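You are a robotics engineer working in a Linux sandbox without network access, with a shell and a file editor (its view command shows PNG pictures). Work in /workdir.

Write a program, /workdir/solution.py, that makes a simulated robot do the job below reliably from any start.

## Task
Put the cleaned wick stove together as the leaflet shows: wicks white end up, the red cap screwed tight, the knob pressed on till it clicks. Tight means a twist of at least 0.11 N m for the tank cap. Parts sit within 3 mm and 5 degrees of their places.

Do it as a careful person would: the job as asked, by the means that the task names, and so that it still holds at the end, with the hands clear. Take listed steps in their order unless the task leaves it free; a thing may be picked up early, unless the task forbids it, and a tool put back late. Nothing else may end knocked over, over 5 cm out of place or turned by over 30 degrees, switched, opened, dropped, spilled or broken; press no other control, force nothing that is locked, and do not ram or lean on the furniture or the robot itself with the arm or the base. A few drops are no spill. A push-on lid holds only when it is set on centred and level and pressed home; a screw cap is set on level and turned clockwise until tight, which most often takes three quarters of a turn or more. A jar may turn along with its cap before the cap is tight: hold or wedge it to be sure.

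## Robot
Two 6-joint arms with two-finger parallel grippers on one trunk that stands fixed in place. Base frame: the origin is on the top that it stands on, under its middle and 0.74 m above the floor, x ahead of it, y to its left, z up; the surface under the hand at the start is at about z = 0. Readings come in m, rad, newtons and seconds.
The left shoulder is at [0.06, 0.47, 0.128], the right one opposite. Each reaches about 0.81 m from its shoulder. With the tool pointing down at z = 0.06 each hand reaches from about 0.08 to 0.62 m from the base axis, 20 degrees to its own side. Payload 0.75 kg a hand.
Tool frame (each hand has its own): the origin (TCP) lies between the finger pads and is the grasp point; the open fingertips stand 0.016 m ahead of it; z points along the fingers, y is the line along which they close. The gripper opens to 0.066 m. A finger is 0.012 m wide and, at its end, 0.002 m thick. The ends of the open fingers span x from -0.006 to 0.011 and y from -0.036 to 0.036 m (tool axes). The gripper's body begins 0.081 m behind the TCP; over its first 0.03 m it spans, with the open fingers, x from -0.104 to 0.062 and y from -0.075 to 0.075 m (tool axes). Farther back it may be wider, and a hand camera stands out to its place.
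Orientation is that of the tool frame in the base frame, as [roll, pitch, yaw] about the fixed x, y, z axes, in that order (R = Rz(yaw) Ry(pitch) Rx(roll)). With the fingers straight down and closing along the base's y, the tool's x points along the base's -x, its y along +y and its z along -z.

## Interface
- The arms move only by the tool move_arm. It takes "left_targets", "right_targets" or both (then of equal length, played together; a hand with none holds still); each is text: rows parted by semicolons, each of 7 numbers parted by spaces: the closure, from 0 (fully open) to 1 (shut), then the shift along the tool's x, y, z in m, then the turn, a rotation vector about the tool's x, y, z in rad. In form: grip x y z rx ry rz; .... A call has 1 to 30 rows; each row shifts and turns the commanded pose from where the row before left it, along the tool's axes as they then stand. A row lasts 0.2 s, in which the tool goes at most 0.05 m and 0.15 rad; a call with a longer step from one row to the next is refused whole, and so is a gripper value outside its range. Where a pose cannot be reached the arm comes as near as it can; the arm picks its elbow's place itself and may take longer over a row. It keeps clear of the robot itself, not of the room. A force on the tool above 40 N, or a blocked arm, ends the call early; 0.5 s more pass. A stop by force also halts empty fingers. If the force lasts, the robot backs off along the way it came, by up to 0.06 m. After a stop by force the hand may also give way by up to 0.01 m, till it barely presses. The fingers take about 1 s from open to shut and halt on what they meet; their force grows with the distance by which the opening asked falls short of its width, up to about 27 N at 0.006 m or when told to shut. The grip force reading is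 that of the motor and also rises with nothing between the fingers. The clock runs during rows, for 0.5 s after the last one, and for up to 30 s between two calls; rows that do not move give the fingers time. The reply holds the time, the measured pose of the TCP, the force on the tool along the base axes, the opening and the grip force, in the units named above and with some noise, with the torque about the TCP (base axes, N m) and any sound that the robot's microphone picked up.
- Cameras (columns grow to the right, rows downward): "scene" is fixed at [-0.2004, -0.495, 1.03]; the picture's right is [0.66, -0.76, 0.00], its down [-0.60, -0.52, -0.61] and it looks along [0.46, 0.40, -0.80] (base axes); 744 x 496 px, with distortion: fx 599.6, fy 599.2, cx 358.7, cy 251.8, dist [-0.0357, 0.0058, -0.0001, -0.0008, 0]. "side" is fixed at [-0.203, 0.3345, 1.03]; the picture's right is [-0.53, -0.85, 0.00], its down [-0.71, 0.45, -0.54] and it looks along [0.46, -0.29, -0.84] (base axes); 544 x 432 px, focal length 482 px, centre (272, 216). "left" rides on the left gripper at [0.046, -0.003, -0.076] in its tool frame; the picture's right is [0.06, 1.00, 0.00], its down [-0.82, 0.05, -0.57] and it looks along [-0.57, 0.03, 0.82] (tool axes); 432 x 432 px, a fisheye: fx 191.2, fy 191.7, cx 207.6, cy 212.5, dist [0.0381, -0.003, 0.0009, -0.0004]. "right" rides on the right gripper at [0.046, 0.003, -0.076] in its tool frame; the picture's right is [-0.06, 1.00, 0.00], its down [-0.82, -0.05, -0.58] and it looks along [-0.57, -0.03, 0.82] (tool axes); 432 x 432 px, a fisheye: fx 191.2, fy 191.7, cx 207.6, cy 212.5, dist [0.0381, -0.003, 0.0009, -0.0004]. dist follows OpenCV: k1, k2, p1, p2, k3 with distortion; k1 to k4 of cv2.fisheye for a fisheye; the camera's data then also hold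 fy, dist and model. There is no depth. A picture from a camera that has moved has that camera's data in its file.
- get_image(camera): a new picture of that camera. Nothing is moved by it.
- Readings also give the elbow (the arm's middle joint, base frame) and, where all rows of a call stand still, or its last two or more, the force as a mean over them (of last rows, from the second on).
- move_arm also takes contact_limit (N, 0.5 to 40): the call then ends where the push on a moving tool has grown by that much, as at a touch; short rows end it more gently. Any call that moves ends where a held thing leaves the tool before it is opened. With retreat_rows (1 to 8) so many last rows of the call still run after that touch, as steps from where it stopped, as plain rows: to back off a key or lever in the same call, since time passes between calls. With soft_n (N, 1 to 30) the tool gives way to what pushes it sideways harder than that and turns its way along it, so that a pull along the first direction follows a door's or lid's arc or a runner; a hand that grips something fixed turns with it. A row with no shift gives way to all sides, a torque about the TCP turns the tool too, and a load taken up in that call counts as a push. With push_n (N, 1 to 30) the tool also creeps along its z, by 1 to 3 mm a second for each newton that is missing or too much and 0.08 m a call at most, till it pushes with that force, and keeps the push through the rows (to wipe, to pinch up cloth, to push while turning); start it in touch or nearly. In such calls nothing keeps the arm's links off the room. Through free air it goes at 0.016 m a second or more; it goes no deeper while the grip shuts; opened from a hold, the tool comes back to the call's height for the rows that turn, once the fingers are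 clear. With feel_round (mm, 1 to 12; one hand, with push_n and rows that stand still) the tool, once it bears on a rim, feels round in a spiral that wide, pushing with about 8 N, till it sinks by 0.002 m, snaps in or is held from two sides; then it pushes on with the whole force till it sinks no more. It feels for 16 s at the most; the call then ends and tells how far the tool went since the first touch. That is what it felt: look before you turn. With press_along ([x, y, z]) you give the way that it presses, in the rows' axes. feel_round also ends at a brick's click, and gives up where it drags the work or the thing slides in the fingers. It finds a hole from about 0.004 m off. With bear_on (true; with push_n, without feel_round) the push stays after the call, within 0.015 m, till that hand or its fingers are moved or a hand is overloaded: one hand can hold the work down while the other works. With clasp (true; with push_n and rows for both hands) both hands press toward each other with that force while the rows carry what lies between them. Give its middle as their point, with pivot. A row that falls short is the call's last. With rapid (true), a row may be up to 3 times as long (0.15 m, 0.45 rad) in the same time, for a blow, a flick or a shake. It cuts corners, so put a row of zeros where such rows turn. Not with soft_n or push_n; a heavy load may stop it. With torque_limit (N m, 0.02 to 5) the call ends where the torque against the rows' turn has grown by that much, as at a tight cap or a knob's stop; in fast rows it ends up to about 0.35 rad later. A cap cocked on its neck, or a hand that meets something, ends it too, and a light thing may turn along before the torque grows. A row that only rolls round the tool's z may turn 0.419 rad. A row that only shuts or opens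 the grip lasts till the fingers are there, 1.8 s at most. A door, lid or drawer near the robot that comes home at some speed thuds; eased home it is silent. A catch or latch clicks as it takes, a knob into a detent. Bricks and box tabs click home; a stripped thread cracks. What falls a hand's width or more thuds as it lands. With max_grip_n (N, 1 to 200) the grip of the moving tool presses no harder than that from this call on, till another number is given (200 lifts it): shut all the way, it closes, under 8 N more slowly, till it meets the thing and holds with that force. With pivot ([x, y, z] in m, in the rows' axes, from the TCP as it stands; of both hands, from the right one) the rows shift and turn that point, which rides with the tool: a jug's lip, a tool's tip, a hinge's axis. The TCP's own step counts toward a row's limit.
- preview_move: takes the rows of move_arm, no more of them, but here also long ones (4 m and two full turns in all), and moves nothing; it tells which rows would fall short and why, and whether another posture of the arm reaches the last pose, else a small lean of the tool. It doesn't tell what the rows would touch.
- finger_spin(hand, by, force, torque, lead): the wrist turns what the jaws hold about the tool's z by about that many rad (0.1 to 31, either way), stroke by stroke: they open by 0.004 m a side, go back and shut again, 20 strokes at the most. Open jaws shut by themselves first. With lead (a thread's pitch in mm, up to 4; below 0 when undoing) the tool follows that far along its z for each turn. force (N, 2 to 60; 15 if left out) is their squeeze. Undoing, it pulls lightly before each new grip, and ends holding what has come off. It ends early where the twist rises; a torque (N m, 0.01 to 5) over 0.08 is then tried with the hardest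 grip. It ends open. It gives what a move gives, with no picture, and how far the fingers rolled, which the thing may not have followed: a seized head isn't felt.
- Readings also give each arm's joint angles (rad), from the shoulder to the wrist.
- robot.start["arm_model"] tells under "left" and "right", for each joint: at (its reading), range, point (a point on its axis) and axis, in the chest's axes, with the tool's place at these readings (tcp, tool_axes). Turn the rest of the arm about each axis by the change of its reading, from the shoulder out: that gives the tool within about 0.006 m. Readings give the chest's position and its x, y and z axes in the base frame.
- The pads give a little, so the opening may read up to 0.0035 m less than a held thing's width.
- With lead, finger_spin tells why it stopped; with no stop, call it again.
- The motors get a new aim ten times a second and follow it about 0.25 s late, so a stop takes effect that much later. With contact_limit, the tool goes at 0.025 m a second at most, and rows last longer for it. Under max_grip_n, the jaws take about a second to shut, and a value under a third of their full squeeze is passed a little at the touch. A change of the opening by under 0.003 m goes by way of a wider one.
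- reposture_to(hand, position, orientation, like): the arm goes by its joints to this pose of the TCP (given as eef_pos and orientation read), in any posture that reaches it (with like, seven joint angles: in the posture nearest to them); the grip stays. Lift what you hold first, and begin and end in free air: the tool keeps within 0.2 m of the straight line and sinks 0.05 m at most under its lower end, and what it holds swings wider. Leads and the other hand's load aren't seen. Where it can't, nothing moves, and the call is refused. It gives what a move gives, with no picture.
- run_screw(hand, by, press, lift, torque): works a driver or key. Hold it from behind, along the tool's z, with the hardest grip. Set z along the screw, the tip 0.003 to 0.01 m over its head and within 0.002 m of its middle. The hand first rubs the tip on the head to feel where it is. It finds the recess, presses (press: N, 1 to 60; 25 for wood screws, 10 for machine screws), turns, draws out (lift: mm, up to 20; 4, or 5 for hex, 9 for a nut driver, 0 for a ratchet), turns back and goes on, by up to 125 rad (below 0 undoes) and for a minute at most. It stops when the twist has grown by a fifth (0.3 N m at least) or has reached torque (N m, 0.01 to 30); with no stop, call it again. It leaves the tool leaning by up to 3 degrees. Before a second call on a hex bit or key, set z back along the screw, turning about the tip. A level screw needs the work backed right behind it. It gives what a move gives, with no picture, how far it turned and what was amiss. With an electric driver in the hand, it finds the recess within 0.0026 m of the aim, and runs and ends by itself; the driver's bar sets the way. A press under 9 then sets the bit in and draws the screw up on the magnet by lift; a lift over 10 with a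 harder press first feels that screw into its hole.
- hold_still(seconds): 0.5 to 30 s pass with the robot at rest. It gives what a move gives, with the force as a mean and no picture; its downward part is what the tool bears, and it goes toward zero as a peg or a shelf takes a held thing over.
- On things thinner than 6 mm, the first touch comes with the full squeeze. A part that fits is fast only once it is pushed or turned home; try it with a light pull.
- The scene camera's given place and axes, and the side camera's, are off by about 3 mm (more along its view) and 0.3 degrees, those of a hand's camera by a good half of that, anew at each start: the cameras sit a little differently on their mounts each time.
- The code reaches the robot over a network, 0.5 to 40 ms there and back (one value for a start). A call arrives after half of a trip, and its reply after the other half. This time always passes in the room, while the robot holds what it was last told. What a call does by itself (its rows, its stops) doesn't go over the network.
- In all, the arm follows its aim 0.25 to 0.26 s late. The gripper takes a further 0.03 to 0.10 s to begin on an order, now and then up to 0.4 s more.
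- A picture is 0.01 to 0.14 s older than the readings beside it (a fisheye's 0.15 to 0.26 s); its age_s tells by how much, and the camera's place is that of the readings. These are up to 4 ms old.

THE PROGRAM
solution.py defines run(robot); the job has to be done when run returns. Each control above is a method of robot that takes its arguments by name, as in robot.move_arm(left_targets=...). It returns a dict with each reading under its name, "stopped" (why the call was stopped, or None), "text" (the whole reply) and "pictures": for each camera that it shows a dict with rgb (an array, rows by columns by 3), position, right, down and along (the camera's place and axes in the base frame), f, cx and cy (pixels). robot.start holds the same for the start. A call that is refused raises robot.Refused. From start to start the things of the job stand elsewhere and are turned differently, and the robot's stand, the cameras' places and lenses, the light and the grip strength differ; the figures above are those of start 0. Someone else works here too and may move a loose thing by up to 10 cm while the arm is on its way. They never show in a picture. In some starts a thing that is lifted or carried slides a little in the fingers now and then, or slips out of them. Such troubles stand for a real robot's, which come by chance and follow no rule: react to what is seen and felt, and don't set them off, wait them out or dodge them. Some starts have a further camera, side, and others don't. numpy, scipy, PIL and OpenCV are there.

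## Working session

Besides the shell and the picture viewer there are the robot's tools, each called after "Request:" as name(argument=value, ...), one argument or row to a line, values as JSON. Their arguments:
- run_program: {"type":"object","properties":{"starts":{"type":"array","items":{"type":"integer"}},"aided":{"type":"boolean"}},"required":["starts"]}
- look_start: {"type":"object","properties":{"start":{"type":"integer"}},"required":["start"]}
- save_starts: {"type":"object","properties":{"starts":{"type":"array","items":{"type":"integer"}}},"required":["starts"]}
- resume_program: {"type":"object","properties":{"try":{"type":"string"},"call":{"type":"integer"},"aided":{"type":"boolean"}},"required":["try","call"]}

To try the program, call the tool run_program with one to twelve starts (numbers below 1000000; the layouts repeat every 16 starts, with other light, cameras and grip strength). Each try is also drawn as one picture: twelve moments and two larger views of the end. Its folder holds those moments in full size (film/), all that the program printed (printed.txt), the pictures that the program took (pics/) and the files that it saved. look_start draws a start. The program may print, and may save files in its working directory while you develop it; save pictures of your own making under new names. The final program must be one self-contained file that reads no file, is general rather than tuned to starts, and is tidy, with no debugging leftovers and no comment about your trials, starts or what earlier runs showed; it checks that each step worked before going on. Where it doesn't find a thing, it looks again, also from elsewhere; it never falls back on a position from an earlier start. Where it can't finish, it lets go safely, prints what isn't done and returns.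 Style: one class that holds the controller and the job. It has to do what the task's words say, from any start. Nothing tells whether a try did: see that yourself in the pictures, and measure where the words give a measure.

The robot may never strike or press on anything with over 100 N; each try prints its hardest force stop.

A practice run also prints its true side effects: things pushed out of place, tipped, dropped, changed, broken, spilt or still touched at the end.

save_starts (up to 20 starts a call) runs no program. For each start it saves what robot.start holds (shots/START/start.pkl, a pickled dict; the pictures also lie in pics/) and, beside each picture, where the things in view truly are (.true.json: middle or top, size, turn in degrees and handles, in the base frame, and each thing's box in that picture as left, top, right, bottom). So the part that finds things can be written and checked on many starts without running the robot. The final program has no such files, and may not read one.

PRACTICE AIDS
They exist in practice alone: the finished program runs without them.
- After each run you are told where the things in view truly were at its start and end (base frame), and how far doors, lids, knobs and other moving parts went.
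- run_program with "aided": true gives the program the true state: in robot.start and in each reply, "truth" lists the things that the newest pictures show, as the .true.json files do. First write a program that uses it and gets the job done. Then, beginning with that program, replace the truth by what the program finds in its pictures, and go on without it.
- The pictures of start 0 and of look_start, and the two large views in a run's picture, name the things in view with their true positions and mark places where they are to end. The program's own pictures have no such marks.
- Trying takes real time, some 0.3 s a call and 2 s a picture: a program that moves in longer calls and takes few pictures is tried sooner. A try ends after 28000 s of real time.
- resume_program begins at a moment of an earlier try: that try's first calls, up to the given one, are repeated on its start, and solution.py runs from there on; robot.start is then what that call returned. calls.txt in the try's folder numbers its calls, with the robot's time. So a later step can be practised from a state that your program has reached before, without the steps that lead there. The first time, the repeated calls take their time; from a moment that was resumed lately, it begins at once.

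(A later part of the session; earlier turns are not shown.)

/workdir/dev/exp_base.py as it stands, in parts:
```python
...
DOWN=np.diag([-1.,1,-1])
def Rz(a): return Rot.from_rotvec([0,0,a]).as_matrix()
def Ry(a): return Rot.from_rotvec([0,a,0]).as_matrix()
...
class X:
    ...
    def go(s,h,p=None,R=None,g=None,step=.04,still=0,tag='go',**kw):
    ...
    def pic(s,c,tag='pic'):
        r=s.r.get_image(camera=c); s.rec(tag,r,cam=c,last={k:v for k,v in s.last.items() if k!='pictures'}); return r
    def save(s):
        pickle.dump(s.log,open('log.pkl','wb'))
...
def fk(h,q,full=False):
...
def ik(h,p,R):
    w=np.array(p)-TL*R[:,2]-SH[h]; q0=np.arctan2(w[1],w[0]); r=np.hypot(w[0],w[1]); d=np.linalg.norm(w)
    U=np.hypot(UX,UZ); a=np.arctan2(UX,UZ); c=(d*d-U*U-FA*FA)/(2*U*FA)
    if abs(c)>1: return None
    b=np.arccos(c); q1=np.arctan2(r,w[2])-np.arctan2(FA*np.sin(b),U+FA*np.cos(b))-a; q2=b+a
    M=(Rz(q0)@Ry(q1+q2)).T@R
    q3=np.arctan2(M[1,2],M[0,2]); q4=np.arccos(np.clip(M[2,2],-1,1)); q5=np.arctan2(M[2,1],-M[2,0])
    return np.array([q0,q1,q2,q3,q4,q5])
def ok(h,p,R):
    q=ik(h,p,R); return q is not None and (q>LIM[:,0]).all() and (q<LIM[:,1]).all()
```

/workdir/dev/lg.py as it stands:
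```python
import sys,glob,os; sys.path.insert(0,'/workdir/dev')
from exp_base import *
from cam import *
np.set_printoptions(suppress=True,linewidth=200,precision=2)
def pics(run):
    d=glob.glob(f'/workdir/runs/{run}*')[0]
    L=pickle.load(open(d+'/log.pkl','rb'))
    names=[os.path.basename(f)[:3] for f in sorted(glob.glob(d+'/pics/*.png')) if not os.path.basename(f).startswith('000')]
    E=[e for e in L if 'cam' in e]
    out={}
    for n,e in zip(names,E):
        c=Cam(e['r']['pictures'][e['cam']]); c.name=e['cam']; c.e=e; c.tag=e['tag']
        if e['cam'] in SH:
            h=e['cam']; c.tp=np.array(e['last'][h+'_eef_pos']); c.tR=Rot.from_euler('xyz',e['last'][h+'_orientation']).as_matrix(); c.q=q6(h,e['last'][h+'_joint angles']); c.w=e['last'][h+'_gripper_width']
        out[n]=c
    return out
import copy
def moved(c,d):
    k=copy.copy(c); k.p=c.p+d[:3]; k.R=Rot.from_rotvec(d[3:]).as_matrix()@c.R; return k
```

View /workdir/v/a.png

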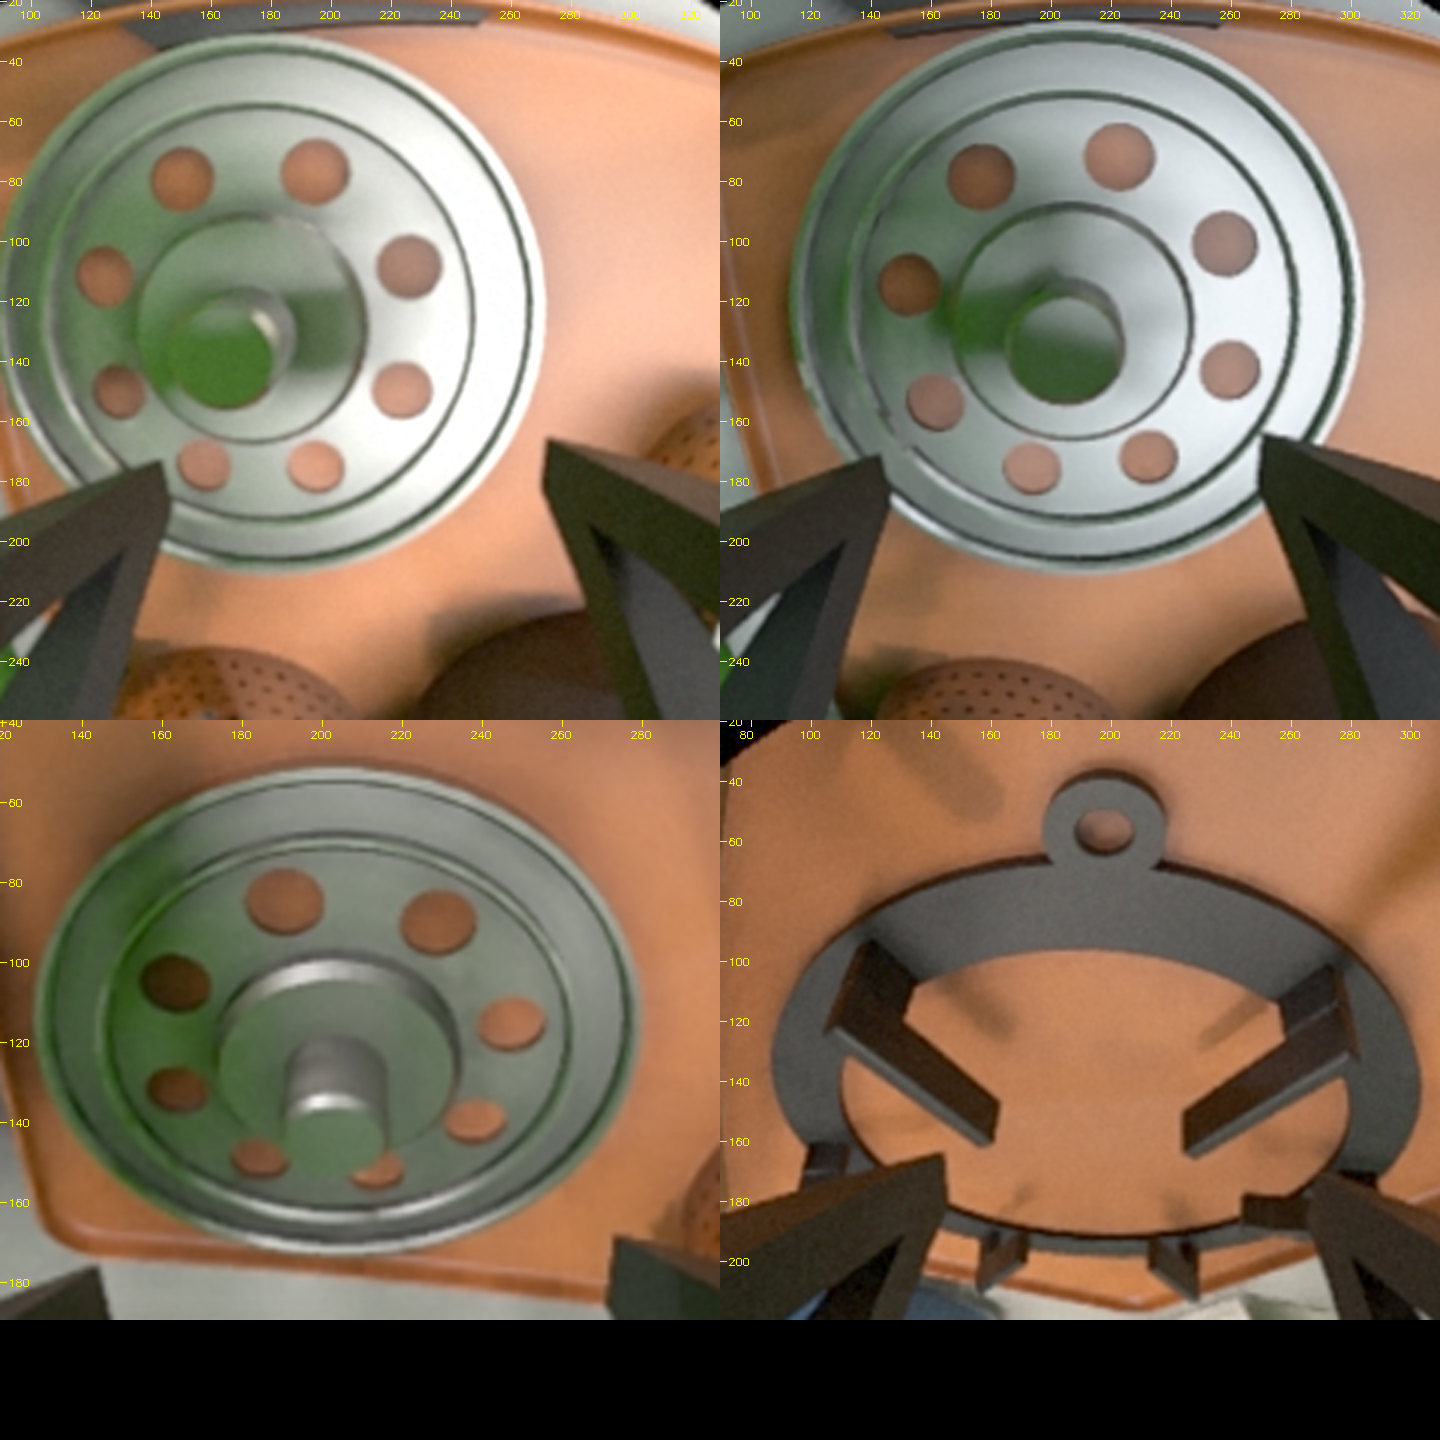

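```bash
cd /workdir/dev; cat > fr.py <<'E'
from lg import *
np.set_printoptions(formatter={'float':lambda v:f'{v:6.1f}'})
for s in range(0,8):
  L=pickle.load(open(f'../runs/005_start{s}/log.pkl','rb'))
  for h in('left','right'):
    E=[];TAU=[];S=[];Q=[];prev=None;W=[]
    for e in L:
        if e.get('hand')!=h or e['r']['time']>62: continue
        r=e['r']; p=np.array(r[h+'_eef_pos']); R=Rot.from_euler('xyz',r[h+'_orientation']).as_matrix(); q=ik(h,p,R); qc=ik(h,*e['cmd'][h])
        if prev is not None:
            w=Rot.from_matrix(prev[1]@e['cmd'][h][1].T).as_rotvec()
            qb=ik(h,.2*prev[0]+.8*e['cmd'][h][0],Rot.from_rotvec(.2*w).as_matrix()@e['cmd'][h][1])
            E.append(q-qc); TAU.append(fk(h,q,True)[2].T@np.r_[r[h+'_wrist_force'],r[h+'_wrist_torque']]); S.append(qc-qb); Q.append(q)
        prev=e['cmd'][h]
    E,TAU,S=map(np.array,(E,TAU,S))
    if s==2 and h=='right':
        for a,b,c in zip(E,TAU,S): print(a*1e3,b*10,c*1e3)
    co=[np.polyfit(TAU[:,j],E[:,j],1) for j in range(6)]
    print(s,h[0],'mrad/Nm',np.array([c[0] for c in co])*1e3,'res',np.array([np.std(E[:,j]-np.polyval(co[j],TAU[:,j])) for j in range(6)])*1e3,'amp',np.ptp(E,axis=0)*500)
E
python3 fr.py
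```

```text
0 l mrad/Nm [   4.8  -15.5    6.2   18.5    0.6  238.5] res [   4.2   10.4    9.4    3.8    8.6    5.7] amp [   7.1   18.5   21.8    7.0   13.5    9.6]
0 r mrad/Nm [   1.5  -17.4    4.4   13.7   -0.7 -133.0] res [   6.3    8.6   12.0    9.0    7.8    7.8] amp [  14.9   21.4   26.2   14.1   13.2   13.5]
1 l mrad/Nm [  17.8   -2.8    3.9   14.0    3.7   18.0] res [   3.3   10.6   11.4    4.1    7.4    6.5] amp [   7.9   18.0   22.1    6.0   14.5   10.2]
1 r mrad/Nm [   3.6  -11.1    1.0  -16.6   -0.4  139.2] res [   3.9   10.9   10.1    5.8    8.2    4.7] amp [   8.2   20.5   18.0    9.1   13.7   10.3]
2 l mrad/Nm [  -2.0    4.5    2.2   16.7    4.3  -35.7] res [   3.7   10.0    3.8    4.7    5.6    4.5] amp [   5.5   16.5    6.1    7.8   11.6    8.4]
[  -4.0  -22.5   28.8    8.0  -10.3   -5.1] [   4.1    4.9   14.8    1.9   12.4   -0.1] [  18.7  123.5 -188.4    0.0   64.9   18.7]
[  -1.5   -1.0   -0.4    1.0    0.1   -2.9] [  -2.4  -10.1  -14.0   -0.5   -7.8   -0.1] [   0.0   -3.4   12.6    0.0   -9.2  192.0]
[  -0.8   -1.4   17.2    2.4  -12.4    3.7] [   0.0   -4.9  -17.3    0.1  -14.6    0.2] [   0.0    0.0    0.0    0.0    0.0 -488.7]
[  -1.2   -1.6   13.1    1.7   -9.5   -4.4] [  -4.8   -9.7  -14.3   -2.0   -8.8    0.2] [   0.0    0.0    0.0    0.0    0.0  296.7]
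[  -0.7   10.2    4.7    1.6   -2.9   -4.3] [   1.6   -3.1  -18.7    0.7  -13.9   -0.1] [   0.0   -0.7   54.5    0.0  -53.8   -0.0]
[  -1.2  -12.3    4.9    1.6   -1.6   -0.4] [  -2.2    6.7   16.0   -0.8   12.0   -0.1] [   0.0   21.7  -91.0    0.0   69.3    0.0]
[   2.1    9.0    0.0   -2.7   -3.0   -3.9] [   3.6   -1.4  -16.5    1.8  -12.6   -0.6] [  44.0  -34.9   51.3    0.0  -16.3  236.0]
[  -0.7    0.9    3.8   -2.5   -3.9   -1.9] [  -1.0   -3.2  -12.7    0.2   -7.3    0.1] [   4.3    5.0   53.3    0.0  -58.3    4.3]
[   2.3    8.6    0.8   -4.8    1.3    4.5] [   0.5   -0.5  -13.5   -1.5   -8.0    0.7] [  56.0  -28.4   59.5  -97.4  -50.4   33.3]
[  10.3    0.1   -5.4   -8.7   -3.8   14.8] [  -0.3   -0.4  -11.2   -0.8   -8.0    0.0] [ -68.6  -35.7    6.5   59.9   94.1 -147.8]
[  -1.8   -9.3    9.0    5.5   -3.7   -3.9] [  -2.3    0.6   -8.7   -1.4   -5.2   -0.4] [-111.6  -19.4   29.8   83.4  -49.4 -244.7]
[  -7.8  -15.4   16.4   15.4   -8.7   -4.4] [  -2.1    3.7    8.1   -0.6    2.9    0.3] [ -19.4   52.6  -56.6  -50.0   53.6  -81.5]
[ -15.5   -9.5   15.7   13.7  -12.4  -14.5] [   1.5   -0.9   -9.9    0.9   -6.2   -0.1] [-137.7  -53.3   25.6    0.0   27.7  -67.9]
[ -10.3  -16.6   24.1   16.1   -8.0   -8.8] [  -0.4    3.7   14.3   -0.0    7.5   -0.0] [  31.0  123.2 -152.3    0.0   29.1  -73.7]
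[  -7.3    6.9    7.9   16.1   -8.1  -16.9] [   0.3    0.0  -13.9    1.1   -8.2    0.1] [ -35.9  -48.6   78.3    0.0  -29.7  313.1]
[  -8.1    5.0    4.9   17.5   -3.5  -14.9] [  -0.0   -2.0   -8.5   -0.7   -2.6   -0.4] [ -31.7  -50.0   96.4    0.0  -46.4  -31.7]
[ -24.8    2.5   20.9   18.1   -7.9  -21.4] [  -0.4    3.3    2.0   -0.0   -3.0    0.1] [   0.0    5.8 -104.1    0.0   98.3    0.0]
2 r mrad/Nm [  -0.9  -10.5    4.7   15.6   -0.5   65.9] res [   7.6    8.3    7.5    8.3    4.0    8.2] amp [  17.5   16.3   17.1   13.4    6.9   18.1]
3 l mrad/Nm [   9.7    3.8    6.1  -10.3   -0.3  -68.5] res [   5.5   10.7    4.8    5.5    6.5    8.1] amp [  11.1   15.5   12.9   10.2    9.9   13.6]
3 r mrad/Nm [  -0.7  -10.4    4.2   -5.1   -2.3   31.8] res [   3.2   11.2    5.6    5.5    5.6    6.9] amp [   6.0   19.5   15.6   10.2    9.1   12.0]
4 l mrad/Nm [  -0.7   -1.1    3.5    6.3    2.2  108.8] res [   4.0   10.8    7.6    4.8    4.4    4.6] amp [   7.3   17.9   14.6    7.5    8.0    7.5]
4 r mrad/Nm [   0.1  -15.4    2.6  -23.7   -0.8  -72.0] res [   4.6   12.1    8.2    5.4    6.3    7.1] amp [   9.1   20.7   17.2   11.9   13.8   14.6]
5 l mrad/Nm [   7.3   12.8    3.4  -35.4    2.1   31.7] res [   6.0    8.0    7.0    4.2    7.4    8.3] amp [  10.8   16.8   13.9    8.8   10.9   11.9]
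5 r mrad/Nm [   5.2   -0.4    6.1    3.4   -4.0   58.8] res [   6.4   14.6    8.3    6.1    5.1    7.1] amp [  14.8   21.9   24.4    9.9   13.4   11.6]
6 l mrad/Nm [  -8.1    1.0    4.6   29.9    2.8   -5.0] res [   2.7   10.5    6.1    3.8    4.0    5.1] amp [   5.1   15.5   12.8    7.4    7.2    7.2]
6 r mrad/Nm [  -7.6   -9.9    4.9   45.1   -2.6  107.0] res [   7.6    7.3    6.6    7.5    5.6    9.5] amp [  14.5   15.1   18.0   13.7   11.8   17.1]
7 l mrad/Nm [   4.3    3.5    1.0   -8.4    2.4  -21.1] res [   4.2    7.7    7.8    3.8    3.9    5.0] amp [   6.3   12.5   13.5    6.8    6.8    8.7]
7 r mrad/Nm [   2.6  -13.2    6.2   32.2   -2.4   20.7] res [   7.9    8.9    7.4    8.6    6.5    9.4] amp [  15.5   17.7   19.2   13.2   14.1   15.8]
```

```bash
cd /workdir; cat dev/exp_base.py > solution.py; cat >> solution.py <<'E'
def run(robot):
    x=X(robot)
    for h in x.cmd: x.cmd[h]=(x.cmd[h][0],DOWN)
    def view(h,p,yaw,tilt,tag,g=None):
        R=Rz(np.radians(yaw))@Ry(-np.radians(tilt))@DOWN
        if not ok(h,p,R): print('NO',p,yaw,tilt); return
        x.go(h,p,R,still=2,g=g)
        if tag: x.pic(h,tag)
    x.show=lambda *a:None
    def steps(h,tag):
        q=ik(h,*x.cmd[h]); u=np.array([1.5,3,-3,2,2,2])*1e-3
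        for k in [12,0]+[-1]*12+[0]+[1]*12+[-12,12,-6,6,-6,3,3,3]:
            q=q+k*u; x.go(h,*fk(h,q),tag=tag)
    try:
        view('right',[.3,-.2,.28],55,0,None)
        view('right',[.335,-.075,.26],55,0,None)
        view('right',[.335,-.075,.19],55,0,None); steps('right','A')
        view('right',[.335,-.075,.26],55,0,None)
        view('right',[.27,-.46,.26],0,0,None)
        view('right',[.27,-.46,.12],0,0,None); steps('right','B')
        view('left',[.32,.02,.28],-75,25,None)
        view('left',[.34,-.07,.25],-60,38,None); steps('left','C')
        view('left',[.26,.25,.25],-60,38,None)
        view('left',[.26,.25,.14],-60,38,None); steps('left','D')
    finally: x.save()
E
```

```text
(no output)
```

Request:
run_program(
  starts=[1,4],
)

```text
start 1: the program ran to its end; ended at 121 s after 150 calls; force stops 0; side effects: none; picture: runs/006_start1/film.png
truly, at the start (base frame, m): fuel strainer middle [0.222, 0.455, 0.009], turned 112.0 degrees; burner ring middle [0.236, -0.471, 0.024], turned -88.0 degrees; stove wick middle [0.263, 0.367, 0.038], turned -90.0 degrees; stove wick middle [0.263, 0.332, 0.038], turned -90.0 degrees; stove wick middle [0.263, 0.297, 0.038], turned -90.0 degrees; stove wick middle [0.263, 0.262, 0.038], turned -90.0 degrees; stove wick middle [0.263, 0.227, 0.038], turned -90.0 degrees; stove wick middle [0.263, 0.192, 0.038], turned -90.0 degrees; stove wick middle [0.263, 0.157, 0.038], turned -90.0 degrees; stove wick middle [0.263, 0.122, 0.038], turned -90.0 degrees; inner sleeve middle [0.134, -0.161, 0.035], turned 99.0 degrees; middle sleeve middle [0.424, -0.488, 0.047], turned -88.0 degrees; outer sleeve middle [0.408, -0.332, 0.054], turned -88.0 degrees; flame spreader middle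 [0.188, -0.308, 0.018], turned -88.0 degrees; pot stand middle [0.413, 0.245, 0.02], turned -90.0 degrees; tank cap middle [0.222, 0.247, 0.013], turned -18.0 degrees
truly, at the end (base frame, m): fuel strainer middle [0.222, 0.455, 0.009], turned 112.0 degrees; burner ring middle [0.236, -0.471, 0.024], turned -88.0 degrees; stove wick middle [0.263, 0.367, 0.038], turned -90.0 degrees; stove wick middle [0.263, 0.332, 0.038], turned -90.0 degrees; stove wick middle [0.263, 0.297, 0.038], turned -90.0 degrees; stove wick middle [0.263, 0.262, 0.038], turned -90.0 degrees; stove wick middle [0.263, 0.227, 0.038], turned -90.0 degrees; stove wick middle [0.263, 0.192, 0.038], turned -90.0 degrees; stove wick middle [0.263, 0.157, 0.038], turned -90.0 degrees; stove wick middle [0.263, 0.122, 0.038], turned -90.0 degrees; inner sleeve middle [0.134, -0.161, 0.035], turned 99.0 degrees; middle sleeve middle [0.424, -0.488, 0.047], turned -88.0 degrees; outer sleeve middle [0.408, -0.332, 0.054], turned -88.0 degrees; flame spreader middle [0.188, -0.308, 0.018], turned -88.0 degrees; pot stand middle [0.413, 0.245, 0.02], turned -90.0 degrees; tank cap middle [0.222, 0.247, 0.013], turned -18.0 degrees

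start 4: the program ran to its end; ended at 121 s after 150 calls; force stops 0; side effects: none; picture: runs/006_start4/film.png
truly, at the start (base frame, m): fuel strainer middle [0.305, 0.418, 0.009], turned -130.0 degrees; burner ring middle [0.251, -0.485, 0.024], turned -94.0 degrees; stove wick middle [0.263, 0.367, 0.038], turned -90.0 degrees; stove wick middle [0.263, 0.332, 0.038], turned -90.0 degrees; stove wick middle [0.263, 0.297, 0.038], turned -90.0 degrees; stove wick middle [0.263, 0.262, 0.038], turned -90.0 degrees; stove wick middle [0.263, 0.227, 0.038], turned -90.0 degrees; stove wick middle [0.263, 0.192, 0.038], turned -90.0 degrees; stove wick middle [0.263, 0.157, 0.038], turned -90.0 degrees; stove wick middle [0.263, 0.122, 0.038], turned -90.0 degrees; inner sleeve middle [0.122, -0.088, 0.035], turned -165.0 degrees; middle sleeve middle [0.436, -0.521, 0.047], turned -94.0 degrees; outer sleeve middle [0.436, -0.364, 0.054], turned -94.0 degrees; flame spreader middle [0.219, -0.319, 0.018], turned -94.0 degrees; pot stand middle [0.413, 0.245, 0.02], turned -90.0 degrees; tank cap middle [0.21, 0.245, 0.013], turned -90.0 degrees
truly, at the end (base frame, m): fuel strainer middle [0.305, 0.418, 0.009], turned -130.0 degrees; burner ring middle [0.251, -0.485, 0.024], turned -94.0 degrees; stove wick middle [0.263, 0.367, 0.038], turned -90.0 degrees; stove wick middle [0.263, 0.332, 0.038], turned -90.0 degrees; stove wick middle [0.263, 0.297, 0.038], turned -90.0 degrees; stove wick middle [0.263, 0.262, 0.038], turned -90.0 degrees; stove wick middle [0.263, 0.227, 0.038], turned -90.0 degrees; stove wick middle [0.263, 0.192, 0.038], turned -90.0 degrees; stove wick middle [0.263, 0.157, 0.038], turned -90.0 degrees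; stove wick middle [0.263, 0.122, 0.038], turned -90.0 degrees; inner sleeve middle [0.122, -0.088, 0.035], turned -165.0 degrees; middle sleeve middle [0.436, -0.521, 0.047], turned -94.0 degrees; outer sleeve middle [0.436, -0.364, 0.054], turned -94.0 degrees; flame spreader middle [0.219, -0.319, 0.018], turned -94.0 degrees; pot stand middle [0.413, 0.245, 0.02], turned -90.0 degrees; tank cap middle [0.21, 0.245, 0.013], turned -90.0 degrees
```

```bash
cd /workdir/dev; cat > fr2.py <<'E'
from lg import *
im=np.full((8*150,6*260,3),255,np.uint8)
for si,s in enumerate((1,4)):
  L=pickle.load(open(f'../runs/006_start{s}/log.pkl','rb'))
  for ti,t in enumerate('ABCD'):
    Q=[];C=[]
    for e in L:
        if e['tag']!=t: continue
        h=e['hand']; r=e['r']; Q.append(ik(h,np.array(r[h+'_eef_pos']),Rot.from_euler('xyz',r[h+'_orientation']).as_matrix())); C.append(ik(h,*e['cmd'][h]))
    Q,C=np.array(Q),np.array(C); G=(C-Q)*1e3
    for j in range(6):
        x0,y0=j*260,(si*4+ti)*150+75
        for g in(-20,-10,0,10,20): cv2.line(im,(x0,y0-3*g),(x0+250,y0-3*g),(150,150,150) if g==0 else (225,225,225))
        cv2.polylines(im,[np.c_[x0+7*np.arange(len(G)),y0-3*G[:,j]].astype(np.int32)],False,(0,0,200),1,cv2.LINE_AA)
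        cv2.putText(im,f'{s}{t} j{j} q={Q[0,j]:.2f}',(x0,y0-62),0,.4,0)
cv2.imwrite('../v/a.png',im)
E
python3 fr2.py
```

```text
(no output)
```

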